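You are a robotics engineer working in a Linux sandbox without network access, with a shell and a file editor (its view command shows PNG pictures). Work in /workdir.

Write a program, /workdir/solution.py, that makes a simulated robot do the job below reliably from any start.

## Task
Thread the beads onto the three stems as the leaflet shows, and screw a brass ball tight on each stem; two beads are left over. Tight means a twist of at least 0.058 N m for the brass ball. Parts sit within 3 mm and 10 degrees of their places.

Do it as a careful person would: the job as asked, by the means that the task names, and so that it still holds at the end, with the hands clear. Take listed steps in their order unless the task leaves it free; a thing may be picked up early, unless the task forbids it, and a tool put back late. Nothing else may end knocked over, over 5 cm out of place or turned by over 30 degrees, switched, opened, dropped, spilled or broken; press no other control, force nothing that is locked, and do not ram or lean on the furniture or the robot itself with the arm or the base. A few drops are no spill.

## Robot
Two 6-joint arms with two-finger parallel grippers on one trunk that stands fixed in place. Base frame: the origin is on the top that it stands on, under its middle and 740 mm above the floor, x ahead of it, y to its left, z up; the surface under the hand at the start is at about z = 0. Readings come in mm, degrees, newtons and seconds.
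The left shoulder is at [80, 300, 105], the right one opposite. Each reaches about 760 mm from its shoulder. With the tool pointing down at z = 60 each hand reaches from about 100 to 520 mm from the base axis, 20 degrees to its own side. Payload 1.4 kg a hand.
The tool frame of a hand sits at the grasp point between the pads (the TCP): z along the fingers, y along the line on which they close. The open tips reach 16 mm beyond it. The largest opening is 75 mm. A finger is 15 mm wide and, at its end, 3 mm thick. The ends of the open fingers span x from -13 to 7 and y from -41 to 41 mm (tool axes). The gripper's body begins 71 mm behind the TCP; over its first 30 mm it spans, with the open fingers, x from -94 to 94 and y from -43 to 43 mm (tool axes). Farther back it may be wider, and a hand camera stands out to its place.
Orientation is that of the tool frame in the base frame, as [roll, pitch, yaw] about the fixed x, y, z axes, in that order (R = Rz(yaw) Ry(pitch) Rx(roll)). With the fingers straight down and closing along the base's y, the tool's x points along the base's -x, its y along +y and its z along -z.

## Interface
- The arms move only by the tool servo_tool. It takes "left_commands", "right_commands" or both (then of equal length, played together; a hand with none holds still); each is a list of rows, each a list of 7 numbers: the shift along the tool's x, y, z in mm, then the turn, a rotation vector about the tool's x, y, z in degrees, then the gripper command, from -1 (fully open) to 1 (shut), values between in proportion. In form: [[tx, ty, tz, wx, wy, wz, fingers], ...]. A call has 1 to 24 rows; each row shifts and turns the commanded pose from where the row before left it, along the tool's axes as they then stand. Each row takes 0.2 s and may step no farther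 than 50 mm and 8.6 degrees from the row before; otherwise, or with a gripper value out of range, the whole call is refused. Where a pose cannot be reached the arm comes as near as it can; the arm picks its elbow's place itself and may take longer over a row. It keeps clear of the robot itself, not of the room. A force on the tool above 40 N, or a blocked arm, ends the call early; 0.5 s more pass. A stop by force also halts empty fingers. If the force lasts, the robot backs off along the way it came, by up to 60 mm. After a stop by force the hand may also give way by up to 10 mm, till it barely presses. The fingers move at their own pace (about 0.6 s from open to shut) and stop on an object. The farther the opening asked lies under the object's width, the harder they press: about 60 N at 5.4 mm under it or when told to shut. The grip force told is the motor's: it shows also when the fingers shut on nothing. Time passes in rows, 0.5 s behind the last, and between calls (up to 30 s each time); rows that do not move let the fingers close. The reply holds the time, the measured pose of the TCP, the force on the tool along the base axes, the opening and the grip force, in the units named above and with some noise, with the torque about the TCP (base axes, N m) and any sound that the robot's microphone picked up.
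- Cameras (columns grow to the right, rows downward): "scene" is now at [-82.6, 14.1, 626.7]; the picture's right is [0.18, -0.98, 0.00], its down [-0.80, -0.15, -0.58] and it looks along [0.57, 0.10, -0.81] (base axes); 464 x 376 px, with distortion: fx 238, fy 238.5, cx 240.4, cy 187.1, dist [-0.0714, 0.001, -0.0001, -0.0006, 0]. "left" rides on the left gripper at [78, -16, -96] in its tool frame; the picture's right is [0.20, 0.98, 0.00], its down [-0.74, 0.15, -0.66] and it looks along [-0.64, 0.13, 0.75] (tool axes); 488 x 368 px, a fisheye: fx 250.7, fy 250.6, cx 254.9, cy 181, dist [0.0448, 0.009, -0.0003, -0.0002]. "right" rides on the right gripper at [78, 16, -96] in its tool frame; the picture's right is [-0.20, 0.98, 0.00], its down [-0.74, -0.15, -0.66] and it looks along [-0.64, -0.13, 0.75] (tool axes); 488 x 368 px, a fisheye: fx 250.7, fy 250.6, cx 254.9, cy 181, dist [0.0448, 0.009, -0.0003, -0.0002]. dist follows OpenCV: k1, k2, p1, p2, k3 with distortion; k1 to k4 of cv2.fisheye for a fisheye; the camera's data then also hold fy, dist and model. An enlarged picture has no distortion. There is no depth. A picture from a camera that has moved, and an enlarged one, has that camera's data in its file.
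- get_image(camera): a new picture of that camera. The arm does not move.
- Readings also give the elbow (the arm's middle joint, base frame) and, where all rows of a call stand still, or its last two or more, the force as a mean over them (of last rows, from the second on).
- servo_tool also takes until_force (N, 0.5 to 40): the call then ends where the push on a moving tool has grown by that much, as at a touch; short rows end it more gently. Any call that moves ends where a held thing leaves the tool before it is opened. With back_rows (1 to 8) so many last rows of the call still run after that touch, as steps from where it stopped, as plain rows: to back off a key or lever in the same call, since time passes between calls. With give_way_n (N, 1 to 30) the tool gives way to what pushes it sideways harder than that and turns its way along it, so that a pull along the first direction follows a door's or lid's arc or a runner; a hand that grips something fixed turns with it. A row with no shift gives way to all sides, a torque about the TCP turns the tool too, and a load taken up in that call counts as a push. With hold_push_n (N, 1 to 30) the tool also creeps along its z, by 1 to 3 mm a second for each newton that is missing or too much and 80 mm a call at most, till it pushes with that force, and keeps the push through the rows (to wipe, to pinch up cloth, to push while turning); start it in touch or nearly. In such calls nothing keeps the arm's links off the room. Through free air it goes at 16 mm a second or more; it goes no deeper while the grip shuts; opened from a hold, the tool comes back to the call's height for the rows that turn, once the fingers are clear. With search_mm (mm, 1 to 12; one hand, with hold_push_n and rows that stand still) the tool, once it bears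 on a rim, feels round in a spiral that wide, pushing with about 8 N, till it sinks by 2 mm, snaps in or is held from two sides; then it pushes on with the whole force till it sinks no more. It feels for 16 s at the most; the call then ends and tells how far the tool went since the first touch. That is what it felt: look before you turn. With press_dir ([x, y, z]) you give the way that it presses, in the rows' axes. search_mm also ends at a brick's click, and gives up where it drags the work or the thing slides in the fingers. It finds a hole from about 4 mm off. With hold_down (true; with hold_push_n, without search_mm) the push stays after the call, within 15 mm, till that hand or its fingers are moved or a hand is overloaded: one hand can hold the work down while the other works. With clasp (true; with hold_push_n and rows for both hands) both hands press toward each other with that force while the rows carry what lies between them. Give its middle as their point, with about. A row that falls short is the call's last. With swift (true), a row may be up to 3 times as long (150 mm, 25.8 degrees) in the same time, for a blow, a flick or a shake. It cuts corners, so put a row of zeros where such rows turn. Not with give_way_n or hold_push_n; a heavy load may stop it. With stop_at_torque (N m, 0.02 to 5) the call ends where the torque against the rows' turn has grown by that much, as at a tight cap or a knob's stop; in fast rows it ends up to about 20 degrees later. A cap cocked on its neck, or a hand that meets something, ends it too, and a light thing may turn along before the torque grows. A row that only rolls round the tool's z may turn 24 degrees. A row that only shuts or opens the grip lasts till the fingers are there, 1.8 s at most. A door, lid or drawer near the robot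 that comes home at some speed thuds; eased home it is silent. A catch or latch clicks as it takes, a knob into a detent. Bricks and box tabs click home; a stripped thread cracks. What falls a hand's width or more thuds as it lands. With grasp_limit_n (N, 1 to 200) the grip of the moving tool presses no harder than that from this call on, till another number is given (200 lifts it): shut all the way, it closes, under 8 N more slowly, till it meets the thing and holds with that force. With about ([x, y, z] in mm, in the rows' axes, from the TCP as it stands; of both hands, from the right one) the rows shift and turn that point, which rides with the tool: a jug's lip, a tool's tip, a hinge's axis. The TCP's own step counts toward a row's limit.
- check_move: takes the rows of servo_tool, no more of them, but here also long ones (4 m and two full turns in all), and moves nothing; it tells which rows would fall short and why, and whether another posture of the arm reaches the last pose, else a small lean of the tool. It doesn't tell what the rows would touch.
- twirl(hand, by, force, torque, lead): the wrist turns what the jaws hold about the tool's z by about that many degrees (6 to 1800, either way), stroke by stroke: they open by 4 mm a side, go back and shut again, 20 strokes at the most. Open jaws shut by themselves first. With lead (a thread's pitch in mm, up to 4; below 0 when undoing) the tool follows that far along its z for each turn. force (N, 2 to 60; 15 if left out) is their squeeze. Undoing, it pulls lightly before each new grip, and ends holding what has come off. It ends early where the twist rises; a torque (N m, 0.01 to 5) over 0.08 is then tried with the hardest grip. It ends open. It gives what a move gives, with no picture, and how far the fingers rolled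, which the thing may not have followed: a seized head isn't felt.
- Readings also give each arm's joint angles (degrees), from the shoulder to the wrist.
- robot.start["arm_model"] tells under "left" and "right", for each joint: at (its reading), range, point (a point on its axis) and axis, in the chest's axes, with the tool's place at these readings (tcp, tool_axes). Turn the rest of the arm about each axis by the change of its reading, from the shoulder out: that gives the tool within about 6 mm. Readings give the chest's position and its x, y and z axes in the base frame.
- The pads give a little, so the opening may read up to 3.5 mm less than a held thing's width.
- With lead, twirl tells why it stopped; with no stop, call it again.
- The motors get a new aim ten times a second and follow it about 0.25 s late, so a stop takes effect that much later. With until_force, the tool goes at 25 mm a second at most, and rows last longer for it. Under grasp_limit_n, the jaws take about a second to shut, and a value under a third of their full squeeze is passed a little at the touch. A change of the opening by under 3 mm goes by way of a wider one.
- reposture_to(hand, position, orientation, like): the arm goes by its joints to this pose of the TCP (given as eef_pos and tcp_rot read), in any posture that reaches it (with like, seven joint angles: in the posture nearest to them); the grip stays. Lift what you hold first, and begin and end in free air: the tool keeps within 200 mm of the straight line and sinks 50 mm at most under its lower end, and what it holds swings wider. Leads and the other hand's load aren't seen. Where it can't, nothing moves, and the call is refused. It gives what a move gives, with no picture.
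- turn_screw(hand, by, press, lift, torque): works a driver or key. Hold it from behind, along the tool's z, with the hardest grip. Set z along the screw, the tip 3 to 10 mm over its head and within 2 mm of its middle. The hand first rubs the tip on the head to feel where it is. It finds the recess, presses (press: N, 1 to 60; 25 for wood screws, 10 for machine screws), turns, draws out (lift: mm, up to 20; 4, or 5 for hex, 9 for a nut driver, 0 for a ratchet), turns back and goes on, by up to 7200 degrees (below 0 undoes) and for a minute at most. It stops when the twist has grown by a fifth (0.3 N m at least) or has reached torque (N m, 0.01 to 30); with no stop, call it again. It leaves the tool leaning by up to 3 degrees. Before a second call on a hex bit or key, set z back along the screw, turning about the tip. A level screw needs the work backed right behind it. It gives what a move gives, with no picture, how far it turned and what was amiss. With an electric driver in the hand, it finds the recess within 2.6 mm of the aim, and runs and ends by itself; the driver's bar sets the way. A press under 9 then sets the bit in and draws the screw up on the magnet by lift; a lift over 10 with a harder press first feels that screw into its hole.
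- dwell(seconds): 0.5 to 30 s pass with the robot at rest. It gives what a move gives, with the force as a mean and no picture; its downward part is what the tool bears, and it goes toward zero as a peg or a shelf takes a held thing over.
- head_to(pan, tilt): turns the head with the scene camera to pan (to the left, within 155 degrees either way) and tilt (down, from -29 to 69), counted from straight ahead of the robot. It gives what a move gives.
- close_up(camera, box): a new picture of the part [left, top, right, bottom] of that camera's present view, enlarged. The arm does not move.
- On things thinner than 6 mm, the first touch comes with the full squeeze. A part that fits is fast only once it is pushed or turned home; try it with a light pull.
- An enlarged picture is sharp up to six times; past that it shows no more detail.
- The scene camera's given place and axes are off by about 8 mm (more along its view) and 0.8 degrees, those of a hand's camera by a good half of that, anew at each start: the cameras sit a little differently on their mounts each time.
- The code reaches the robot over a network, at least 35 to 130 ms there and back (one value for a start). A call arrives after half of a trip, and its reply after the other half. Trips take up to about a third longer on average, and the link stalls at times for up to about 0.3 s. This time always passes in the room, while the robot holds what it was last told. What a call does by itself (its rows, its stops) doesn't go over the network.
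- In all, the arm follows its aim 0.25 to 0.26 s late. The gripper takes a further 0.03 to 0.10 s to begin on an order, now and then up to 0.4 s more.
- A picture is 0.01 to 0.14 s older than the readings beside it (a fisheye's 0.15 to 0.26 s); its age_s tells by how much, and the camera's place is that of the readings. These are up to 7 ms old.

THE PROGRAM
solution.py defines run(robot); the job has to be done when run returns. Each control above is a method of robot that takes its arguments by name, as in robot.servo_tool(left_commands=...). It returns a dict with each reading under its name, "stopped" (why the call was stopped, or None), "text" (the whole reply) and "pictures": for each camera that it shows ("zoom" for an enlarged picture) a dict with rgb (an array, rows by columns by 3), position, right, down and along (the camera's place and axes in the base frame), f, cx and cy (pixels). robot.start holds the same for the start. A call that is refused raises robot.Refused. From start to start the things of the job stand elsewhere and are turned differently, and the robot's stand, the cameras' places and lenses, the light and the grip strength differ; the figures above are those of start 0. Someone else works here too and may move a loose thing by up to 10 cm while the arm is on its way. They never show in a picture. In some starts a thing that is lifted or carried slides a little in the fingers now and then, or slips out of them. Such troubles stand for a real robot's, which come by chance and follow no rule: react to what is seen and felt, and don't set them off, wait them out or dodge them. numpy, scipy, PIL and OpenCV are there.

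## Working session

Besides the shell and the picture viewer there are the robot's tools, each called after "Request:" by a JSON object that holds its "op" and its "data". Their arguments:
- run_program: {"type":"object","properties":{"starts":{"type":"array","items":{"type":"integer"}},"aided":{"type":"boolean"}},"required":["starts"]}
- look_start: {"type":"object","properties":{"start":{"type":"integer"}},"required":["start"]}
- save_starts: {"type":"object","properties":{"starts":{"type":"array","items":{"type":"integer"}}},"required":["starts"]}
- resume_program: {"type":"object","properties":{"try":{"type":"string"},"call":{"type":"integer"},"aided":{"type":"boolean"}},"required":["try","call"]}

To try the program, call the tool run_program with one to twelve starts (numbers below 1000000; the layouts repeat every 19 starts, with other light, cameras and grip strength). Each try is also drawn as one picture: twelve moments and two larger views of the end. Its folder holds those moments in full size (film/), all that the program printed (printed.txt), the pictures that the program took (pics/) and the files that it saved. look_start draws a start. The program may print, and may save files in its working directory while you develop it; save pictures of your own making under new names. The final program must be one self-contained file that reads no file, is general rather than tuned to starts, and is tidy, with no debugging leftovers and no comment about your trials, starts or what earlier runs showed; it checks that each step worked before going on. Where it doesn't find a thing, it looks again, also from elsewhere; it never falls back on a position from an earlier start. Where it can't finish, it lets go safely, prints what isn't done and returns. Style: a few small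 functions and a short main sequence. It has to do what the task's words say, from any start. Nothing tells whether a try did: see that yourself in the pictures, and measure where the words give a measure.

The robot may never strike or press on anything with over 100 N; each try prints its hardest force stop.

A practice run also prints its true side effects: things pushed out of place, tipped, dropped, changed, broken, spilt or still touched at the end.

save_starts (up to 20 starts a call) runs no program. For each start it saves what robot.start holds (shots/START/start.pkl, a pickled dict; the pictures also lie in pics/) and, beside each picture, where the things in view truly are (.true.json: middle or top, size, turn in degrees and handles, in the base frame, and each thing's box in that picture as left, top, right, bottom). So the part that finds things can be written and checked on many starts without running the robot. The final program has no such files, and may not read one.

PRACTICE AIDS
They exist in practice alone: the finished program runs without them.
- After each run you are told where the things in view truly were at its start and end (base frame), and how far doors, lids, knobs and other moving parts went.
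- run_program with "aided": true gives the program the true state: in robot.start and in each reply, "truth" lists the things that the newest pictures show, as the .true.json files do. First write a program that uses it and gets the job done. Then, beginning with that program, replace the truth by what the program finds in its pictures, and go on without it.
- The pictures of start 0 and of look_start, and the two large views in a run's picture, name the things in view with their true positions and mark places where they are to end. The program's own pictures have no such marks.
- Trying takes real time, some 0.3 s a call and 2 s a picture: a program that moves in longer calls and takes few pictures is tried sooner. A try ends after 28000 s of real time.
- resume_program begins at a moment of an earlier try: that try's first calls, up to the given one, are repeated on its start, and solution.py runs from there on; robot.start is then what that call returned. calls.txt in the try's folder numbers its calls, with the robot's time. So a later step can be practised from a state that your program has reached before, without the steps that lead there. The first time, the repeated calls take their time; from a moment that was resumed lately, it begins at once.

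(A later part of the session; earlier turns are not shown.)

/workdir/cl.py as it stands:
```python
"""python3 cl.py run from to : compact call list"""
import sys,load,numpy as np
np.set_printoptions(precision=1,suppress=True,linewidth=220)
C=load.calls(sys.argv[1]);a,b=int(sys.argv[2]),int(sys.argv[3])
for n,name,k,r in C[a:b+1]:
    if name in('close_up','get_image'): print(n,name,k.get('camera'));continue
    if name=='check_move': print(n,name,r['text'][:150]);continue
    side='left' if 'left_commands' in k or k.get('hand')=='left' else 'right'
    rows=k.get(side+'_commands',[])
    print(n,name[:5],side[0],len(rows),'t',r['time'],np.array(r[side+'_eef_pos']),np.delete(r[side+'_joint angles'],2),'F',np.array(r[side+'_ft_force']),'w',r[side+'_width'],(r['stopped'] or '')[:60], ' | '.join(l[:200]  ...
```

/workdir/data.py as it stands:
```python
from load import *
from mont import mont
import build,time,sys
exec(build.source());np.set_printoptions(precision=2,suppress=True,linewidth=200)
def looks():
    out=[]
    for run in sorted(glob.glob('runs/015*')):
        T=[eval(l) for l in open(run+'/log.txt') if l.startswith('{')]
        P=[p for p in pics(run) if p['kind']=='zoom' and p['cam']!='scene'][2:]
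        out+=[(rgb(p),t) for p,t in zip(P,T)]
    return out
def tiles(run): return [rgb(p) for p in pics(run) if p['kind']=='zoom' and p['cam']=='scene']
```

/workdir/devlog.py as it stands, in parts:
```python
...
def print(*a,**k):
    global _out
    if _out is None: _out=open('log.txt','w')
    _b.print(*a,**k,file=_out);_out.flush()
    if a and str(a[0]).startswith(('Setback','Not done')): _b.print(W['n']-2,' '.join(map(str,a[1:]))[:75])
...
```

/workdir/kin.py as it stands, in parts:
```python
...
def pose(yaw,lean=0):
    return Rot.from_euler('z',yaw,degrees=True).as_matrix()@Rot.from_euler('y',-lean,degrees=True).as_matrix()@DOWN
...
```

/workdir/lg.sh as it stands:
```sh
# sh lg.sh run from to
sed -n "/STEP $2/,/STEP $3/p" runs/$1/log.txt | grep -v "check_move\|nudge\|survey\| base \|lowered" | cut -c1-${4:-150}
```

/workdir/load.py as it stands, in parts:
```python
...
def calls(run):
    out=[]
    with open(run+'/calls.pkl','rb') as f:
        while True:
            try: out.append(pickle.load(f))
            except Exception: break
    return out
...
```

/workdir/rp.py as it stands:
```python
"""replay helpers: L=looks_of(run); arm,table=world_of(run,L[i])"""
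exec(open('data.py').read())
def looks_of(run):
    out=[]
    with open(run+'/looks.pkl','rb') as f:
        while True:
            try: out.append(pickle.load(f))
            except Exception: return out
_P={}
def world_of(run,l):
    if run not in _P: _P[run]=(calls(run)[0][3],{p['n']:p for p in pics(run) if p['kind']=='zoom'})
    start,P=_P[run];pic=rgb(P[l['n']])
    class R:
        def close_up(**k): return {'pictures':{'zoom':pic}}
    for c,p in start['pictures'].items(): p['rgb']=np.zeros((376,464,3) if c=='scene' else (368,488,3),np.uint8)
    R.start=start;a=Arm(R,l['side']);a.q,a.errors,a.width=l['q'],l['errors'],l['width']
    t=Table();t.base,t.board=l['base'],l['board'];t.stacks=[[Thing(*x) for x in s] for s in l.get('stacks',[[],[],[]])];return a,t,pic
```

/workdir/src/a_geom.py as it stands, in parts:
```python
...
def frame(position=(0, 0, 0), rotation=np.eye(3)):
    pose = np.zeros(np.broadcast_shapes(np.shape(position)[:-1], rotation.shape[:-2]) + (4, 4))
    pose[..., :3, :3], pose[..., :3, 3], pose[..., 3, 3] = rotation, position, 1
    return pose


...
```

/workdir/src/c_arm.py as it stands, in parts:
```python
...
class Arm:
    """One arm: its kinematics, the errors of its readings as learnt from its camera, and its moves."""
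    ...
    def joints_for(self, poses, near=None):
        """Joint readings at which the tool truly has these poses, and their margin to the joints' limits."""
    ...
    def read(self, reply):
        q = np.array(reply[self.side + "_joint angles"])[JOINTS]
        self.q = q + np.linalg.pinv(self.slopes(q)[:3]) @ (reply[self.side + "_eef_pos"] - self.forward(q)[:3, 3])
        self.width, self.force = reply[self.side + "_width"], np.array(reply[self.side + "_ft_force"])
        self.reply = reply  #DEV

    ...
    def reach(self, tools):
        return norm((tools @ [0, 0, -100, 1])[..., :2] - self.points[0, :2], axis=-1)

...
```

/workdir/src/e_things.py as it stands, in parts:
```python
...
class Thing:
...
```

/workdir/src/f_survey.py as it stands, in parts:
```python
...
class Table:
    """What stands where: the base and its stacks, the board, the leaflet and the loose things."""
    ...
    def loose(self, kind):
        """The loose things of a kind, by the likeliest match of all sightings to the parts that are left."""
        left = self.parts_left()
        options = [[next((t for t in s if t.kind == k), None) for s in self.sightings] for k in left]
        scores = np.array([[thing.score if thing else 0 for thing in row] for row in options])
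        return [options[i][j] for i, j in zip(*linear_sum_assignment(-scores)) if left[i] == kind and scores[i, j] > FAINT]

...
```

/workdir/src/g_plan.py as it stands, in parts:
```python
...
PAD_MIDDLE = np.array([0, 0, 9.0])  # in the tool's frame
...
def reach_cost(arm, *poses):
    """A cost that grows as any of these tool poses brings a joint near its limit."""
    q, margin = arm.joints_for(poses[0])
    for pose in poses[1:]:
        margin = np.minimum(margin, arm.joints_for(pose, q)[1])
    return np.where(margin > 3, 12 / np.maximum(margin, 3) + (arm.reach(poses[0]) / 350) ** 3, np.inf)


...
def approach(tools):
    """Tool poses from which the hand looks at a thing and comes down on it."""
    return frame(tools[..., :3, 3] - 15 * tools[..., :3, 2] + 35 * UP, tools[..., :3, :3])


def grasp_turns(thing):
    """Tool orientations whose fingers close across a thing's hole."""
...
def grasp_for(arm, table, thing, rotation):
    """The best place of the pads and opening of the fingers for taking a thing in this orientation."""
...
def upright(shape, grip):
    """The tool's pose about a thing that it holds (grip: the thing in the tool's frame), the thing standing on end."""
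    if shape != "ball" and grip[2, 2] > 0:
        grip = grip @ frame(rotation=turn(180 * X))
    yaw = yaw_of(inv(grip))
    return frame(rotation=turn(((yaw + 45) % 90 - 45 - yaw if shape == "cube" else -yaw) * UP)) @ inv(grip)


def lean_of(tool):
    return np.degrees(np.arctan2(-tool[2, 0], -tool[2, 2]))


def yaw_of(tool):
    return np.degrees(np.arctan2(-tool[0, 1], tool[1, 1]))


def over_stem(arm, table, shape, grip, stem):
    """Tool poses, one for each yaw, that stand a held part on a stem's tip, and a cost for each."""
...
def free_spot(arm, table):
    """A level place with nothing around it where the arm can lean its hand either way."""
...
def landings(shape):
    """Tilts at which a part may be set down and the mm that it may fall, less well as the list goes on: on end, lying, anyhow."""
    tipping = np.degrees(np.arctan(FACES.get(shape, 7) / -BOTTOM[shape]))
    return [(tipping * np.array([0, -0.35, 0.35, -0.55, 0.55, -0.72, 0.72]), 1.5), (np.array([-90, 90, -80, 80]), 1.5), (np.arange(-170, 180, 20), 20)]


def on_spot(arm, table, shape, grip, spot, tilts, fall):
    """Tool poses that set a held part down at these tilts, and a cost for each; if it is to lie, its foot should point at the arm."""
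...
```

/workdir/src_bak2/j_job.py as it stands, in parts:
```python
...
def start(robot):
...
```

View /workdir/v/a.png

```text
read_image /workdir/v/a.png failed: ret.returncode=1, ret.stderr=b'convert: the picture is 5184x1944 pixels; each side may be at most 4096\n'
```

```bash
cd /workdir && cat mont.py; python3 mont.py v/a.png 4 0.8 runs/027_start78/fits/057* runs/027_start78/fits/060* runs/027_start78/fits/061* runs/027_start78/fits/106* runs/027_start78/fits/107* runs/027_start78/fits/114* runs/027_start78/fits/117* runs/027_start78/fits/120*;  python3 cl.py runs/027_start78 452 500 | cut -c1-200
```

```text
import sys,cv2,numpy as np
def mont(files,out,cols=3,scale=1.0):
    ims=[cv2.imread(f) if isinstance(f,str) else f for f in files]
    if scale!=1: ims=[cv2.resize(i,None,fx=scale,fy=scale,interpolation=cv2.INTER_CUBIC if scale>1 else cv2.INTER_AREA) for i in ims]
    h=max(i.shape[0] for i in ims);w=max(i.shape[1] for i in ims)
    rows=(len(ims)+cols-1)//cols
    M=np.zeros((rows*h,cols*w,3),np.uint8)
    for k,i in enumerate(ims):
        M[k//cols*h:k//cols*h+i.shape[0],k%cols*w:k%cols*w+i.shape[1]]=i
        if isinstance(files[k],str): cv2.putText(M,files[k].split('/')[-1][:-4],(k%cols*w+3,k//cols*h+14),0,0.45,(255,0,255),1)
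    cv2.imwrite(out,M)
if __name__=='__main__':
    mont(sys.argv[4:],sys.argv[1],int(sys.argv[2]),float(sys.argv[3]))
452 close_up left
453 servo l 10 t 735.0 [316.9 -61.2 147.8] [ 54.4  28.8  63.3  68.3  80.1 -39. ] F [  6.2 -10.1   5. ] w 15.8  
454 close_up left
455 close_up left
456 servo l 4 t 737.3 [317.2 -61.4 147.9] [ 54.4  28.7  63.3  68.2  80.1 -39. ] F [ 5.  -7.7  3.3] w 15.8  
457 servo l 4 t 738.7 [317.1 -61.5 147.9] [ 54.4  28.8  63.3  68.2  80.1 -39. ] F [ 2.9 -4.6  1.5] w 15.8  
458 servo l 4 t 740.1 [318.3 -63.6 148.6] [ 54.4  28.7  63.3  67.6  79.9 -39. ] F [ 6.5 -9.2  4.2] w 15.8  
459 servo l 4 t 741.5 [317.  -62.7 148.1] [ 54.3  28.7  63.4  68.   79.7 -39. ] F [ 3.1 -7.1  2.3] w 15.8  
460 servo l 4 t 742.9 [317.1 -61.5 148.2] [ 54.3  28.7  63.4  68.1  79.8 -39. ] F [ 5.5 -8.1  3.2] w 15.8  
461 servo l 9 t 745.3 [317.8 -63.1 127.8] [ 54.3  31.4  63.4  68.1  79.6 -39. ] F [-3.7  5.2 -1.8] w 15.8  
462 close_up left
463 servo l 1 t 747.0 [317.5 -63.3 127.8] [ 54.4  31.4  63.4  68.1  79.6 -39. ] F [-6.   7.1 -2.8] w 27.7  
464 servo l 9 t 749.4 [317.8 -63.5 164.8] [ 54.3  33.9  50.8  77.9  79.6 -39. ] F [-7.2  8.7 -6.2] w 27.7  
465 close_up left
466 servo l 9 t 752.3 [319.8 -67.5 195.2] [ 54.4  38.6  35.5  87.1  79.7 -39.1] F [-7.2 11.  -8.4] w 27.7  
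467 repos l 0 t 753.1 [319.8 -67.4 195.6] [ 54.4  38.6  35.5  87.1  79.7 -39.1] F [ 0.1  0.  -0.1] w 27.7  
468 servo l 1 t 753.9 [323.4 -72.7 197.4] [ 54.5  38.6  35.4  85.5  79.8 -39.1] F [-0.1 -0.7 -0.5] w 27.7  
469 servo l 24 t 759.3 [188.2 526.8 226.2] [-58.   -9.2  89.8  77.1  92.6  -4.6] F [3.5 4.4 5.6] w 27.7  
470 servo l 6 t 761.1 [188.4 527.1 226.2] [-58.1  -9.2  89.9  77.   92.7  -4.1] F [2.8 3.4 5.3] w 27.7  
471 get_image scene
472 close_up scene
473 close_up scene
474 close_up scene
475 close_up scene
476 close_up scene
477 close_up scene
478 close_up scene
479 get_image scene
480 close_up scene
481 close_up scene
482 close_up scene
483 close_up scene
484 close_up scene
485 close_up scene
486 close_up scene
487 get_image scene
488 close_up scene
489 close_up scene
490 close_up scene
491 close_up scene
492 close_up scene
493 close_up scene
494 close_up scene
495 check_move every row is in reach
496 repos r 0 t 838.4 [ 178.7 -550.1  223.5] [-63.8  -5.9  87.6  76.   89.9  -5.5] F [-1.   1.9 -3.1] w 36.9  
497 servo r 20 t 843.0 [ 337.7 -114.7   82.1] [10.9 24.6 99.1 68.9 54.3 63.9] F [-1.2 -0.4  2.2] w 36.9  
498 close_up right
499 servo r 9 t 850.4 [ 338.4 -115.5  110.7] [10.8 23.1 94.5 75.2 54.3 63.8] F [-0.5  0.1 -3.3] w 36.9  
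500 repos r 0 t 851.2 [ 338.2 -115.4  109.9] [10.8 23.1 94.6 75.2 54.3 63.8] F [ 0.4  0.6 -0.4] w 36.9  
```

View /workdir/v/a.png

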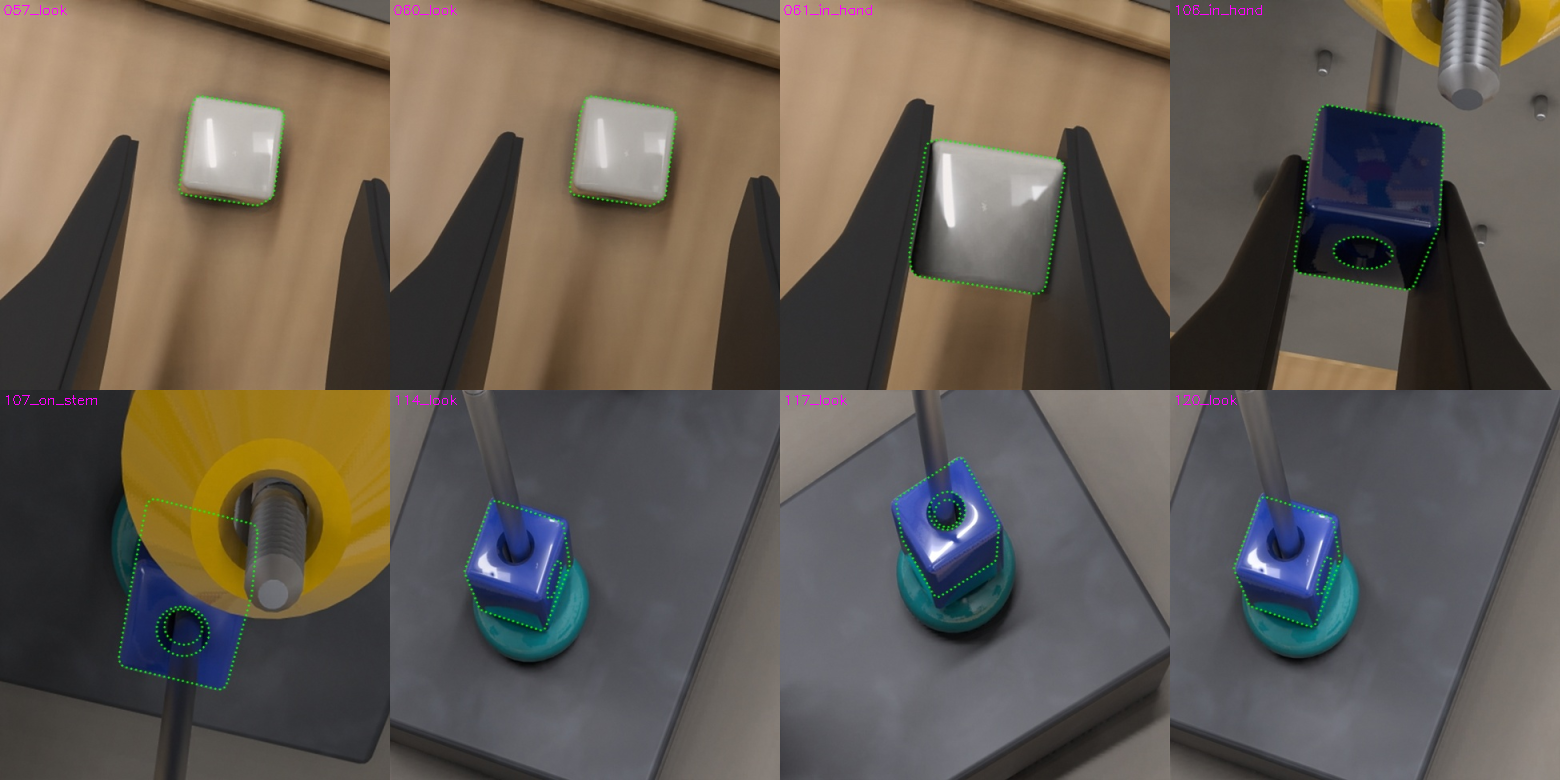

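```bash
cd /workdir && sed -n "/STEP 7_0/,/STEP 7_2/p" runs/027_start81/log.txt | cut -c1-200 | grep -v nudge | head -50; echo; sed -n "/STEP 8_0/,/STEP 8_2/p" runs/027_start90/log.txt | cut -c1-200 | grep -v nudge | head -30;  echo; sed -n "/STEP 0_0/,/STEP 0_1/p" runs/027_start87/log.txt | cut -c1-200 | grep -v nudge | head -50
```

```text
STEP 7_0 put_on_stem (('red', 'round'), 1) t 572.5 call 341 16:39:54
   check_move right hand would fall short: row 8, 9, 10, 11, 12, 13, 14, 15, 16, 17, 18, 19, 20, 21, 22, 23, 24 (row 8: the arm would meet the other arm; short by 39.0 mm and 3.0 degrees; no clear pos
   check_move right hand would fall short: row 15, 16, 17, 18, 19, 20, 21 (row 15: the arm would meet the robot's body; short by 11.0 mm and 0.0 degrees; another posture of the arm reaches the last po
   check_move right hand would fall short: row 13, 14, 15, 16, 17, 18, 19, 20, 21, 22, 23 (row 13: the arm would meet the robot's body; short by 6.0 mm and 0.0 degrees; another posture of the arm reac
   check_move right hand would fall short: row 8, 9, 10, 11, 12, 13, 14, 15, 16, 17, 18, 19, 20, 21, 22, 23, 24 (row 8: the arm would meet the other arm; short by 10.0 mm and 1.0 degrees; no clear pos
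   check_move left hand would fall short: row 12, 13, 14, 15, 16, 17, 18, 19, 20, 21, 22, 23, 24 (row 12: the arm would meet the robot's body; short by 14.0 mm and 0.0 degrees; no clear posture reache
   check_move right hand would fall short: row 13, 14, 15, 16, 17, 18, 19, 20, 21, 22, 23, 24 (row 13: the arm would meet the robot's body; short by 12.0 mm and 0.0 degrees; no clear posture reaches t
   check_move right hand would fall short: row 12, 13, 14, 15, 16, 17, 18, 19, 20, 21, 22, 23, 24 (row 12: the arm would meet the robot's body; short by 8.0 mm and 0.0 degrees; no clear posture reache
   check_move right hand would fall short: row 8, 9, 10, 12, 13, 14, 15, 16, 17, 18, 19, 20, 21, 22, 23, 24 (row 8: the arm would meet the other arm; short by 7.0 mm and 1.0 degrees; no clear posture 
   check_move left hand would fall short: row 12, 13, 14, 15, 16, 17, 18, 19, 20, 21, 22, 23, 24 (row 12: the arm would meet the robot's body; short by 13.0 mm and 0.0 degrees; no clear posture reache
   check_move left hand would fall short: row 14, 15, 16, 17, 18, 19, 20, 21, 22, 23, 24 (row 14: the arm would meet the robot's body; short by 10.0 mm and 0.0 degrees; no clear posture reaches the la
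  plan [119.28 231.97   8.7 ] 0 left 6.8 [ 20. -25.] [-1.5  0.   9. ] 34.6
   fit 79 look 1 [-6.04  2.38  1.02] 1 [('red round', 102), ('red barrel', 46)]
   TRUE look ('red', 'round') depth 0.5 across [ 5.   -2.92 -0.21] tilt 0 1
   check_move left hand would fall short: row 22, 23, 24 (row 22: the arm would meet the robot's body; short by 6.0 mm and 0.0 degrees; no clear posture reaches the last pose from here; it does with t
   check_move left hand would fall short: row 13, 14, 15, 16, 17, 18, 19, 20, 21, 22, 23, 24 (row 13: the arm would meet the robot's body; short by 11.0 mm and 0.0 degrees; no clear posture reaches th
   check_move left hand would fall short: row 12, 13, 14, 15, 16, 17, 18, 19, 20, 21, 22, 23, 24 (row 12: the arm would meet the robot's body; short by 5.0 mm and 0.0 degrees; no clear posture reaches
   check_move right hand would fall short: row 22, 23, 24 (row 22: the arm would meet the robot's body; short by 8.0 mm and 0.0 degrees; another posture of the arm reaches the last pose)
Setback: there is no way to take the red round
STEP 7_1 put_on_stem (('red', 'round'), 1) t 641.3 call 367 16:42:08
   fit 80 scene base [0.95 0.32 0.53 0.81] [ 8.11 -0.17  0.15 -0.08 -0.05  0.1 ]
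survey [265.11 -43.17   0.  ] [-0.  -0.   0.1] 13 [(('blue', 'cube'), array([266., 175.,  20.]), 53, 0), (('teal', 'disc'), array([ 261., -305.,   17.]), 29, 0), (('teal', 'double-cone'), array([205.,
   check_move left hand would fall short: row 12, 13, 14, 15, 16, 17, 18, 19, 20, 21, 22, 23, 24 (row 12: the arm would meet the robot's body; short by 5.0 mm and 0.0 degrees; no clear posture reaches
   check_move left hand would fall short: row 12, 13, 14, 15, 16, 17, 18, 19, 20, 21, 22, 23, 24 (row 12: the arm would meet the robot's body; short by 7.0 mm and 0.0 degrees; no clear posture reaches
   check_move left hand would fall short: row 12, 13, 14, 15, 16, 17, 18, 19, 20, 21, 22, 23, 24 (row 12: the arm would meet the robot's body; short by 21.0 mm and 1.0 degrees; no clear posture reache
   check_move left hand would fall short: row 12, 13, 14, 15, 16, 17, 18, 19, 20, 21, 22, 23, 24 (row 12: the arm would meet the robot's body; short by 9.0 mm and 0.0 degrees; no clear posture reaches
   check_move left hand would fall short: row 12, 13, 14, 15, 16, 17, 18, 19, 20, 21, 22, 23, 24 (row 12: the arm would meet the robot's body; short by 6.0 mm and 0.0 degrees; no clear posture reaches
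   check_move left hand would fall short: row 12, 13, 14, 15, 16, 17, 18, 19, 20, 21, 22, 23, 24 (row 12: the arm would meet the robot's body; short by 12.0 mm and 0.0 degrees; no clear posture reache
   check_move left hand would fall short: row 11, 12, 13, 14, 15, 16, 17, 18, 19, 20, 21, 22, 23, 24 (row 11: the arm would meet the robot's body; short by 6.0 mm and 0.0 degrees; no clear posture rea
   check_move left hand would fall short: row 12, 13, 14, 15, 16, 17, 18, 19, 20, 21, 22, 23, 24 (row 12: the arm would meet the robot's body; short by 18.0 mm and 0.0 degrees; no clear posture reache
   check_move left hand would fall short: row 12, 13, 14, 15, 16, 17, 18, 19, 20, 21, 22, 23, 24 (row 12: the arm would meet the robot's body; short by 8.0 mm and 0.0 degrees; no clear posture reaches
  plan [119.41 232.07   8.7 ] 0 right 15.5 [-40. -20.] [ 3.   0.  12.9] 34.6
   fit 82 look 1 [-2.98  3.63  4.82] 2 [('red round', 99), ('red barrel', 48)]
   TRUE look ('red', 'round') depth 5.3 across [ 1.35 -3.26  0.7 ] tilt 0 2
Setback: there is no way to take the red round
STEP 7_2 put_on_stem (('red', 'round'), 1) t 688.7 call 390 16:45:21

STEP 8_0 put_on_stem (('teal', 'barrel'), 1) t 546.2 call 323 16:40:05
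   check_move right hand would fall short: row 12, 13, 14, 15, 16, 17, 18, 19, 20, 21, 22, 23, 24 (row 12: the arm would meet the robot's body; short by 15.0 mm and 0.0 degrees; no clear posture reach
   check_move right hand would fall short: row 14, 15, 16, 17, 18, 19, 20, 21, 22, 23 (row 14: the arm would meet the robot's body; short by 6.0 mm and 0.0 degrees; another posture of the arm reaches 
   fit 73 look 1 [-1.82 -0.75 -0.69] 87 [('teal barrel', 52), ('teal disc', 13), ('teal double-cone', 10)]
   TRUE look ('teal', 'barrel') depth -0.2 across [ 1.41 -0.18  0.6 ] tilt 87 87
Setback: there is no way to take the teal barrel
STEP 8_1 put_on_stem (('teal', 'barrel'), 1) t 555.0 call 330 16:40:29
   fit 74 scene base [0.97 0.29 0.43 0.81] [ 5.74 -0.95  0.33 -0.05 -0.08  0.9 ]
survey [ 322.74 -127.95    0.  ] [-0.  -0.   0.9] 14 [(('blue', 'cube'), array([314.,  62.,  20.]), 67, 0), (('teal', 'disc'), array([ 285., -413.,   17.]), 36, 0), (('teal', 'double-cone'), array([26
   fit 76 on stem -31 [-1.29 -3.88 -5.07]
   fit 77 on stem -25 [-2.09  4.42  5.01]
   fit 78 look 1 [-1.86 -0.87  0.13] 88 [('teal barrel', 57), ('teal disc', 17), ('teal double-cone', 0)]
   TRUE look ('teal', 'barrel') depth 0.5 across [ 1.25 -0.16  0.4 ] tilt 87 88
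Setback: there is no way to take the teal barrel
STEP 8_2 put_on_stem (('teal', 'barrel'), 1) t 599.4 call 358 16:41:35

STEP 0_0 put_on_stem (('orange', 'disc'), 0) t 96.2 call 61 16:27:20
  plan [209.62  87.37  10.84] 52 left 9.5 [-177.  -20.] [ 4.5  0.  10.3] 38.6
   fit 15 look 1 [ 2.89 -1.35  1.39] 51 [('orange disc', 57), ('brass ball', 9), ('orange round', 8)]
   TRUE look ('orange', 'disc') depth 1.4 across [-3.11  1.65  0.13] tilt 52 51
  plan [212.51  86.02  10.78] 51 left 8.6 [-1. 30.] [-3.   0.  12.9] 38.6
   fit 16 look 1 [-3.72  0.54  0.37] 51 [('orange disc', 126), ('orange round', 37), ('brass ball', 34)]
   TRUE look ('orange', 'disc') depth 0.6 across [0.04 0.87 0.2 ] tilt 52 51
  plan [208.79  86.56  10.78] 51 left 6.3 [179. -25.] [3. 0. 9.] 38.6
   fit 17 look 1 [ 3.26 -0.43  1.34] 51 [('orange disc', 69), ('brass ball', 13), ('orange round', 11)]
   TRUE look ('orange', 'disc') depth 1.1 across [-2.73  1.5  -0.01] tilt 52 51
  plan [212.05  86.13  10.79] 51 left 7.6 [-2. 25.] [-3.   0.  11.6] 38.6
   fit 18 look 1 [-4.05  0.27  0.28] 51 [('orange disc', 127), ('brass ball', 37), ('orange round', 29)]
   TRUE look ('orange', 'disc') depth 1.1 across [0.48 0.98 0.66] tilt 52 51
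  plan [208.    86.4   10.77] 51 left 5.9 [179. -25.] [ 1.5  0.  11.6] 38.6
   fit 19 look 1 [ 4.07 -0.36  1.65] 51 [('orange disc', 70), ('brass ball', 12), ('orange round', 11)]
   TRUE look ('orange', 'disc') depth 1.4 across [-2.74  1.63 -0.04] tilt 52 51
  plan [212.07  86.04  10.78] 51 left 7.6 [-1. 25.] [-3.  -0.  11.6] 38.6
   fit 20 look 1 [-3.85  0.11 -0.28] 51 [('orange disc', 126), ('brass ball', 37), ('orange round', 20)]
   TRUE look ('orange', 'disc') depth 0.5 across [0.63 1.27 0.88] tilt 52 51
  plan [208.22  86.16  10.77] 51 left 5.9 [179. -25.] [ 1.5  0.  11.6] 38.6
   fit 21 look 1 [ 4.15 -0.16  1.79] 51 [('orange disc', 70), ('orange round', 14), ('brass ball', 14)]
   TRUE look ('orange', 'disc') depth 1.5 across [-3.03  1.68 -0.03] tilt 52 51
  plan [212.37  86.    10.79] 51 left 8.6 [-1. 30.] [-3.  -0.  12.9] 38.6
   fit 22 look 1 [-3.65  0.43  0.46] 51 [('orange disc', 127), ('orange round', 40), ('brass ball', 32)]
   TRUE look ('orange', 'disc') depth 0.7 across [0.   0.99 0.18] tilt 52 51
  plan [208.71  86.43  10.77] 51 left 6.3 [179. -25.] [3. 0. 9.] 38.6
   fit 23 look 1 [ 3.66 -0.5   1.45] 51 [('orange disc', 66), ('brass ball', 12), ('orange round', 11)]
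   TRUE look ('orange', 'disc') depth 1.2 across [-3.05  1.72 -0.02] tilt 52 51
  plan [212.37  85.93  10.78] 51 left 8.6 [-2. 30.] [-3.   0.  12.9] 38.6
   fit 24 look 1 [-3.81  0.5   0.3 ] 51 [('orange disc', 127), ('orange round', 37), ('brass ball', 30)]
   TRUE look ('orange', 'disc') depth 0.7 across [0.15 1.   0.36] tilt 52 51
Setback: the orange disc doesn't come into clear view
STEP 0_1 put_on_stem (('orange', 'disc'), 0) t 261.6 call 121 16:32:13
```

```bash
cd /workdir && sed -n "/STEP 19_0/,/STEP 19_2/p" runs/027_start82/log.txt | cut -c1-200 | grep -v nudge | head -80; sed -n "/STEP 19_5/,\$p" runs/027_start82/log.txt | cut -c1-200 | grep -v nudge | tail -12
```

```text
STEP 19_0 put_on_stem (('brass', 'ball'), 1) t 1535.1 call 778 17:06:14
   fit 151 scene base [0.77 0.33 0.41 0.24] [-0.7  -2.09 11.37  2.16  2.47  2.17]
survey [310.3   53.91   0.  ] [0.   0.   2.17] 3 [(('teal', 'double-cone'), array([246., 186.,  21.]), 14, 0), (('red', 'barrel'), array([ 256., -187.,   24.]), 51, 0), (('brass', 'ball'), array([395.
  plan [394.79  72.35  20.89] 83 left 11.9 [ 85. -35.] [-4.5  0.   9. ] 31.8
   fit 153 look 1 [ -9.11 -15.05   5.13] 0 [('brass ball', 36)]
  plan [385.68  57.29  27.9 ] 0 left 4.8 [-100.   25.] [-1.5  0.   9. ] 31.8
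   fit 154 look 1 [0.85 1.17 0.98] 1 [('brass ball', 49)]
  plan [386.53  58.47  27.9 ] 0 left 4.0 [-101.   25.] [0. 0. 9.] 31.8
   shut ball 16.8 13.7
   fit 155 in hand 54 [-1.79  0.27  8.49] moved [-1.8  -0.48  0.33] 0.5
  hover [-18.  25.]
   fit 156 base [0.43  nan  nan  nan] [ 0.25  0.54 -0.91]
   fit 157 base [0.36  nan  nan  nan] [ 0.26  0.32 -0.83]
   fit 158 base [0.42  nan  nan  nan] [ 0.04  0.43 -0.85]
Setback: the base is not where it was
STEP 19_1 put_on_stem (('brass', 'ball'), 1) t 1601.9 call 816 17:07:35
   fit 159 scene base [0.75 0.26 0.33 0.38] [ 0.83  0.05  5.44 -0.51  1.69  1.8 ]
survey [305.83  53.05   0.  ] [0.  0.  1.8] 4 [(('teal', 'double-cone'), array([241., 185.,  21.]), 8, 0), (('red', 'barrel'), array([ 248., -184.,   24.]), 31, 0), (('brass', 'ball'), array([387.,  7
  set down [310. 300.  12.] 0 [ 0. 25.]
   fit 161 on stem -15 [1.86 1.01 3.12]
   fit 162 on stem 4 [ 1.48  0.71 -2.16]
  plan [310.  300.   27.9] 0 left 3.5 [-40.  25.] [-1.5 -0.   9. ] 31.8
   fit 163 look 1 [ 6.8  -4.52 -7.49] 83 [('brass ball', 15)]
  plan [387.13  72.58  27.9 ] 0 left 4.9 [-110.   25.] [-1.5  0.   9. ] 31.8
   fit 164 look 0 [-13.3   -2.73   2.38] 0 [('brass ball', -15)]
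   fit 165 scene base [0.74 0.33 0.33 0.35] [ 5.53 -3.33  1.51 -0.27  0.65  1.65]
survey [304.53  52.67   0.  ] [0.   0.   1.65] 5 [(('white', 'round'), array([335.,   5.,  45.]), 11, 0), (('teal', 'double-cone'), array([241., 182.,  21.]), 9, 0), (('red', 'barrel'), array([ 245., 
  plan [393.23  73.43  20.89] 83 right 26.5 [-69.  -5.] [-1.5  0.   9. ] 31.8
   fit 167 look 0 [ 6.15 -7.3   8.98] 0 [('brass ball', -19)]
  plan [300.89 282.8   20.88] 84 left 13.7 [6. 0.] [-4.5  0.   9. ] 31.8
   fit 168 look 1 [15.17 10.17 -0.81] 84 [('brass ball', 11)]
   fit 169 look 3 [-10.56 -28.71  -7.02] 83 [('brass ball', 6)]
  plan [380.83  72.93  27.9 ] 0 left 6.5 [-110.   35.] [-1.5  0.   9. ] 31.8
   fit 170 look 0 [ -8.09 -11.97  -5.4 ] 83 [('brass ball', -12)]
   fit 171 look 4 [ 4.9  -6.43  8.98] 3 [('brass ball', 6)]
   fit 172 look 1 [ 1.63 -1.47 -0.2 ] 80 [('brass ball', 15)]
  plan [300.76 293.46  20.94] 82 left 9.6 [10. 35.] [ 0.  -0.  11.6] 31.8
   fit 173 look 1 [15.61  0.85 -0.49] 83 [('brass ball', 18)]
  plan [310.19 292.76  27.9 ] 0 left 3.4 [40. 25.] [-1.5  0.   9. ] 31.8
   fit 174 look 1 [ 6.53 -0.44 -7.67] 82 [('brass ball', 25)]
Setback: the brass ball doesn't come into clear view
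STEP 19_2 put_on_stem (('brass', 'ball'), 1) t 1966.4 call 995 17:13:10
   fit 230 look 1 [15.42 11.38 -0.72] 83 [('brass ball', 13)]
  plan [393.02  73.42  20.89] 83 left 10.6 [ 84. -35.] [-1.5  0.   9. ] 31.8
   fit 231 look 0 [12.68  3.55  6.68] 0 [('brass ball', -8)]
   fit 232 look 5 [  4.08 -26.52   3.52] 72 [('teal double-cone', 16)]
  plan [308.79 -66.75  27.9 ] 0 right 7.0 [100.  30.] [-3.   0.  10.3] 31.8
   fit 233 look 1 [-5.29  5.99 -9.08] 84 [('brass ball', -14)]
Setback: the arm fell short of its aim
STEP 20_0 stand_clear () t 3259.3 call 1557 17:39:37
   fit 234 scene base [0.74 0.33 0.37 0.35] [ 7.69 -3.42  0.72  0.07  0.26  1.76]
survey [303.69  52.58   0.  ] [0.   0.   1.76] 11 [(('blue', 'round'), array([314.,  57.,  46.]), 23, 90), (('teal', 'double-cone'), array([324., 111.,  47.]), 14, 68), (('teal', 'double-cone'), array
Not done: the brass ball is not on the middle stem
Not done: the brass ball is not tight on the middle stem
```

```bash
cd /workdir && D=runs/027_start82/fits; python3 mont.py v/a.png 4 0.75 $D/151* $D/153* $D/154* $D/155* $D/156* $D/158* $D/159* $D/163* $D/164* $D/168* $D/173* $D/174*; python3 -c "
import cv2
im=cv2.imread('$D/160_plan.jpg');cv2.imwrite('v/b.png',cv2.resize(im,None,fx=0.7,fy=0.7,interpolation=cv2.INTER_AREA))"; grep "scene base" runs/027_start82/log.txt | head -5 | cut -c1-150; grep -n "survey" runs/027_start82/log.txt | head -1 | cut -c1-1500
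```

```text
   fit 1 scene base [1.   0.78 0.8  0.88] [ 9.89  2.79 -8.48 -0.07 -0.61  0.17]
   fit 151 scene base [0.77 0.33 0.41 0.24] [-0.7  -2.09 11.37  2.16  2.47  2.17]
   fit 159 scene base [0.75 0.26 0.33 0.38] [ 0.83  0.05  5.44 -0.51  1.69  1.8 ]
   fit 165 scene base [0.74 0.33 0.33 0.35] [ 5.53 -3.33  1.51 -0.27  0.65  1.65]
   fit 175 scene base [0.76 0.17 0.33 0.46] [ 8.57 -0.3  -0.03  0.07 -0.14  1.73]
3:survey [317.89  55.79   0.  ] [-0.   -0.    0.17] 19 [(('blue', 'cube'), array([311., 246.,  20.]), 42, 0), (('blue', 'barrel'), array([312., -79.,  24.]), 59, 0), (('teal', 'round'), array([258., 191.,  21.]), 34, 0), (('teal', 'disc'), array([ 297., -252.,    5.]), 44, 0), (('teal', 'round'), array([258., -97.,  21.]), 53, 0), (('teal', 'barrel'), array([ 194., -164.,   12.]), 54, 0), (('red', 'round'), array([333., 194.,  21.]), 31, 0), (('red', 'round'), array([244., 293.,  21.]), 19, 0), (('red', 'barrel'), array([ 259., -189.,   24.]), 49, 0), (('orange', 'disc'), array([112., 145.,   5.]), 111, 0), (('orange', 'round'), array([395., 333.,  21.]), 28, 0), (('yellow', 'double-cone'), array([363., 246.,  21.]), 26, 0), (('yellow', 'round'), array([ 312., -134.,   21.]), 44, 0), (('brass', 'ball'), array([215.,  82.,  16.]), 33, 0), (('brass', 'ball'), array([ 461., -166.,   28.]), 43, 0), (('yellow', 'barrel'), array([ 397., -194.,   24.]), 38, 0), (('white', 'disc'), array([365., -79.,  17.]), 66, 0), (('white', 'round'), array([ 356., -153.,   21.]), 52, 0), (('white', 'cube'), array([320., 328.,  20.]), 42, 0)]
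```

View /workdir/v/a.png

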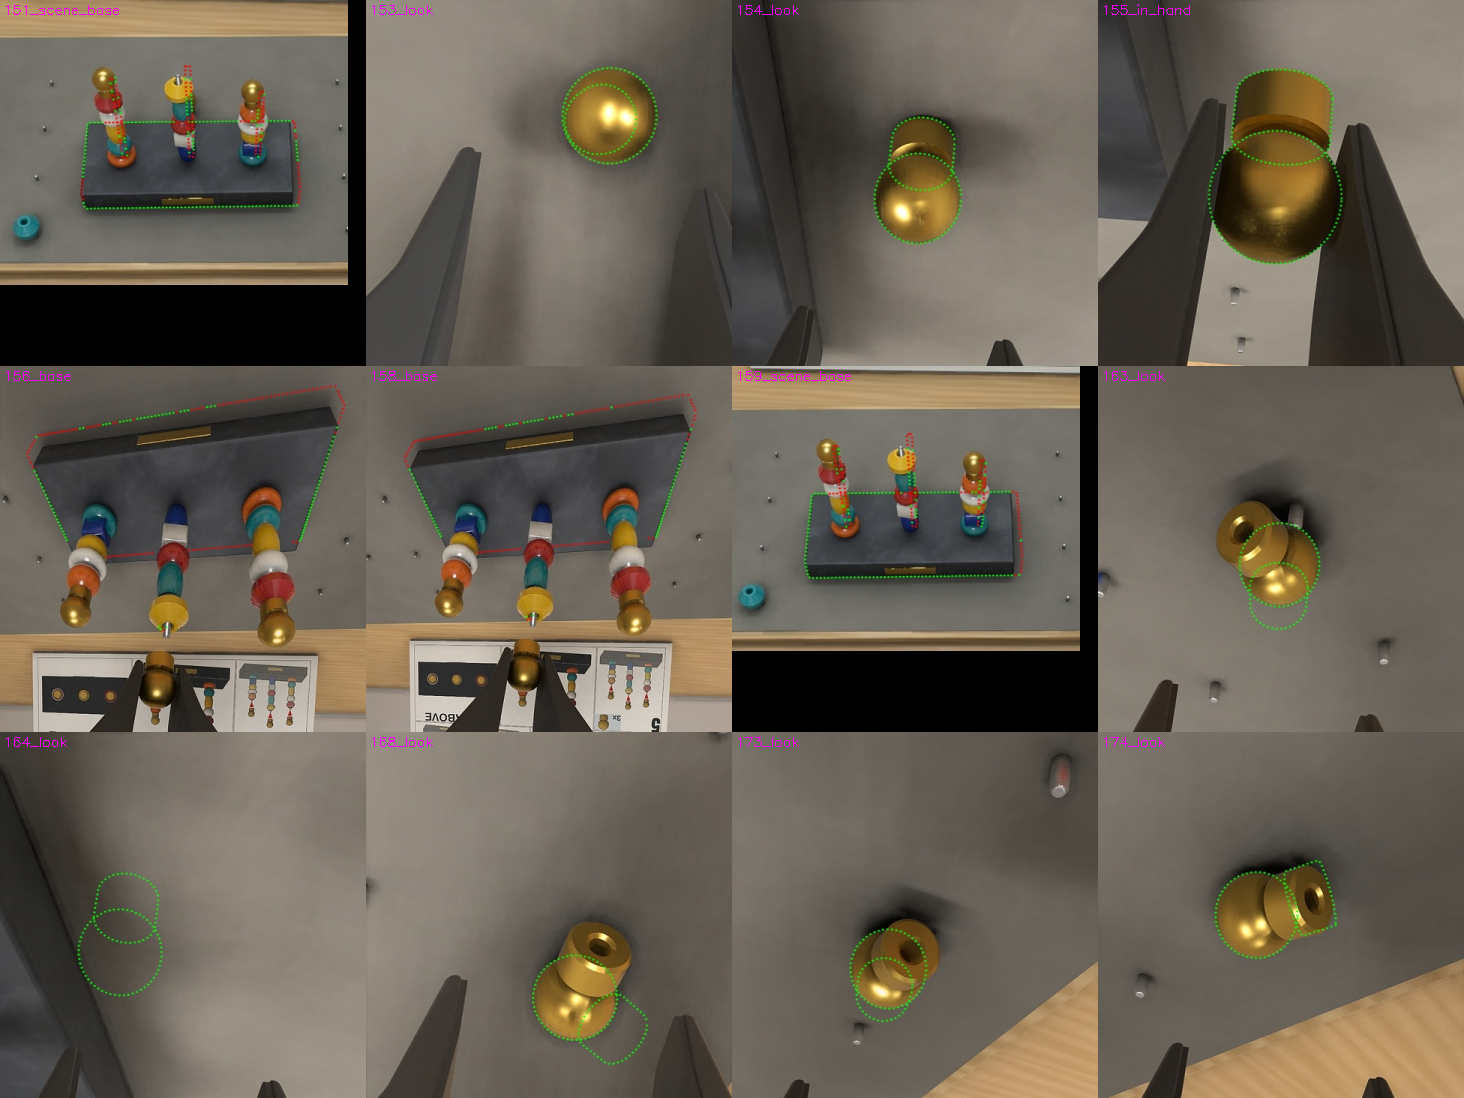

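View /workdir/v/b.png

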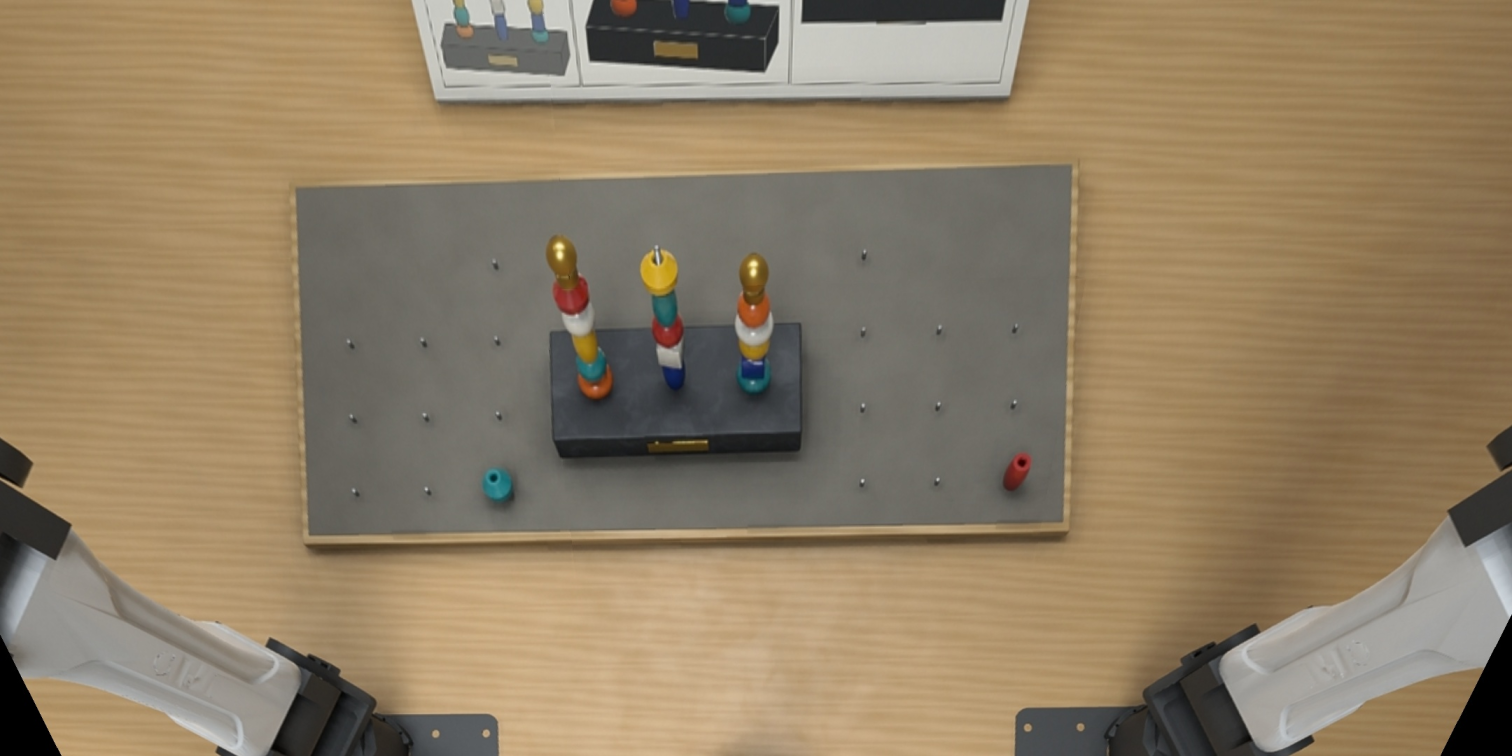

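```bash
cd /workdir && export OMP_NUM_THREADS=1 OPENBLAS_NUM_THREADS=1 && sh lg.sh 027_start83 15_0 16_0 | cut -c1-170; ls runs/027_start90/states | head -3; cat >> rp.py <<'E'
def state_of(run,tag):
    d=pickle.load(open(f'{run}/states/{tag}.pkl','rb'));start=calls(run)[0][3]
    for c,p in start['pictures'].items(): p['rgb']=np.zeros((376,464,3) if c=='scene' else (368,488,3),np.uint8)
    class R: pass
    R.start=start;arms=[Arm(R,s) for s in('left','right')];t=Table()
    for a,x in zip(arms,d['arms']):
        for k,v in x.items(): setattr(a,k,v if k!='held' else v and Thing(*v))
    for k,v in d['table'].items(): setattr(t,k,v)
    t.stacks=[[Thing(*x) for x in s] for s in d['stacks']];t.sightings=[[Thing(*x) for x in s] for s in d['sightings']]
    return arms,t
E
cat > t_why.py <<'E'
exec(open('rp.py').read())
run,tag,kind=sys.argv[1],sys.argv[2],tuple(sys.argv[3:5])
arms,t=state_of('runs/'+run,tag);th=t.loose(kind)[0];print(th.centre,th.pose[:3,2])
turns=grasp_turns(th);tools=frame(th.centre-turns@PAD_MIDDLE,turns)
for arm in arms:
    rc=reach_cost(arm,tools,approach(tools));q,m=arm.joints_for(tools);spot=free_spot(arm,t);print(arm.side,spot)
    for T,c,qq,mm in zip(tools,rc,q,m):
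        if mm<-8: continue
        w=grasp_for(arm,t,th,T[:3,:3]);s=''
        if w:
            g=inv(w.tool)@th.pose;s=[round(lean_of(upright(th.shape,g))),round(over_stem(arm,t,th.shape,g,1)[1].min(),1)]+[round(on_spot(arm,t,th.shape,g,spot,*l)[1].min(),1) for l in landings(th.shape)]
        print(' ',round(yaw_of(T)),round(lean_of(T)),round(c,1),qq.round(),round(arm.reach(T)),w and round(w.cost,1),s)
E
python3 t_why.py 027_start90 8_1 teal barrel | sed 's/np.float64//g'
```

```text
STEP 15_0 put_on_stem (('brass', 'ball'), 2) t 816.9 call 544 16:43:17
  plan [383.41 355.21  15.9 ] 0 left 4.9 [-0. 25.] [-1.5  0.   9. ] 31.8
   fit 133 look 1 [-2.99  1.83 -3.06] 1 [('brass ball', 56)]
  plan [380.41 357.04  15.9 ] 0 left 3.9 [ 0. 25.] [-1.5 -0.   9. ] 31.8
   shut ball 16.8 11.6
   fit 134 in hand 55 [-2.28  0.3   9.13] moved [-0.06  0.32  0.02] 0.9
  hover [-19.  25.]
   stopped: stopped in row 9 (left hand): the held thing left the tool; the commanded pose is now the measured one
Setback: stopped in row 9 (left hand): the held thing left the tool; the commanded pose is now the measured one
STEP 15_1 put_on_stem (('brass', 'ball'), 2) t 845.2 call 561 16:43:55
   fit 137 on stem -13 [-1.91  0.17 -7.58]
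   fit 138 on stem -11 [-3.2   1.31 -2.46]
  plan [429.3   47.77  27.9 ] 0 right 5.3 [80. 25.] [-1.5  0.   9. ] 31.8
   fit 139 look 1 [ 0.45  0.81 -1.03] 2 [('brass ball', 46)]
  plan [429.76  48.58  27.9 ] 0 right 4.8 [80. 25.] [-1.5 -0.   9. ] 31.8
   shut ball 16.6 12.1
   fit 140 in hand 55 [-1.1   0.01  9.3 ] moved [ 0.07 -0.8   0.19] 2.0
  hover [20. 23.]
   fit 143 in hand 58 [-0.86  0.04  9.06] moved [ 0.24  0.04 -0.24] 0.3
   tilt 0.2 gap 7.1
   fit 144 in hand 54 [-0.49  0.15  8.71] moved [ 0.37  0.1  -0.35] 3.9
   threaded [ 0.47 -0.34 -4.15] 2.2
   fit 145 on stem 55 [ 0.57 -0.59  0.38]
STEP 16_0 tighten (('brass', 'ball'), 2) t 909.1 call 605 16:45:51
-1_0.pkl
0_0.pkl
1_0.pkl
[ 203.68 -326.95    7.95] [-1.    0.03 -0.  ]
left [295. 360.   0.]
right [145. -75.   0.]
  -2 -40 2.2 [-11.  26. 120.  71.  93.  -6.] 216 None 
  -2 -35 1.6 [-12.  21. 123.  68.  93.  -7.] 208 None 
  -2 -30 1.3 [-12.  16. 126.  65.  92.  -8.] 200 None 
  -2 -25 1.1 [-12.  11. 129.  63.  92.  -8.] 192 None 
  -2 -20 0.9 [-13.   5. 132.  60.  91.  -9.] 183 None 
  -2 -15 0.8 [-14.  -0. 135.  57.  91. -10.] 174 None 
  -2 -10 0.7 [-14.  -6. 138.  55.  90. -11.] 165 5.4 [80, (inf), (inf), (6.0), (6.0)]
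  -2 -5 0.6 [-15. -11. 141.  53.  89. -12.] 156 0.3 [85, (inf), (inf), (5.9), (5.9)]
  -2 0 0.6 [-16. -17. 144.  51.  88. -13.] 146 0.3 [90, (inf), (inf), (5.8), (5.8)]
  -2 5 0.5 [-17. -24. 147.  49.  87. -14.] 137 0.3 [-85, (inf), (inf), (5.7), (5.7)]
  -2 10 0.5 [-19. -30. 150.  48.  85. -15.] 127 None 
  -2 15 0.6 [-21. -36. 153.  47.  84. -17.] 118 None 
  -2 20 0.6 [-23. -43. 155.  46.  81. -19.] 109 None 
  -2 25 0.7 [-26. -50. 158.  46.  79. -21.] 101 None 
  -2 30 0.8 [-30. -57. 160.  47.  75. -24.] 93 None 
  -2 35 1.0 [-36. -64. 163.  49.  70. -28.] 85 None 
  -2 40 1.2 [-44. -71. 164.  51.  64. -33.] 78 None 
  178 -40 inf [-125.  -38.  172.   66.   55.   51.] 78 None 
  178 -35 inf [-113.  -51.  171.   71.   55.   66.] 85 None 
  178 -30 inf [-97. -61. 169.  71.  58.  86.] 93 None 
  178 -25 1.9 [-79. -66. 167.  70.  64. 105.] 101 None 
  178 -20 inf [-63. -66. 165.  68.  71. 122.] 109 None 
```

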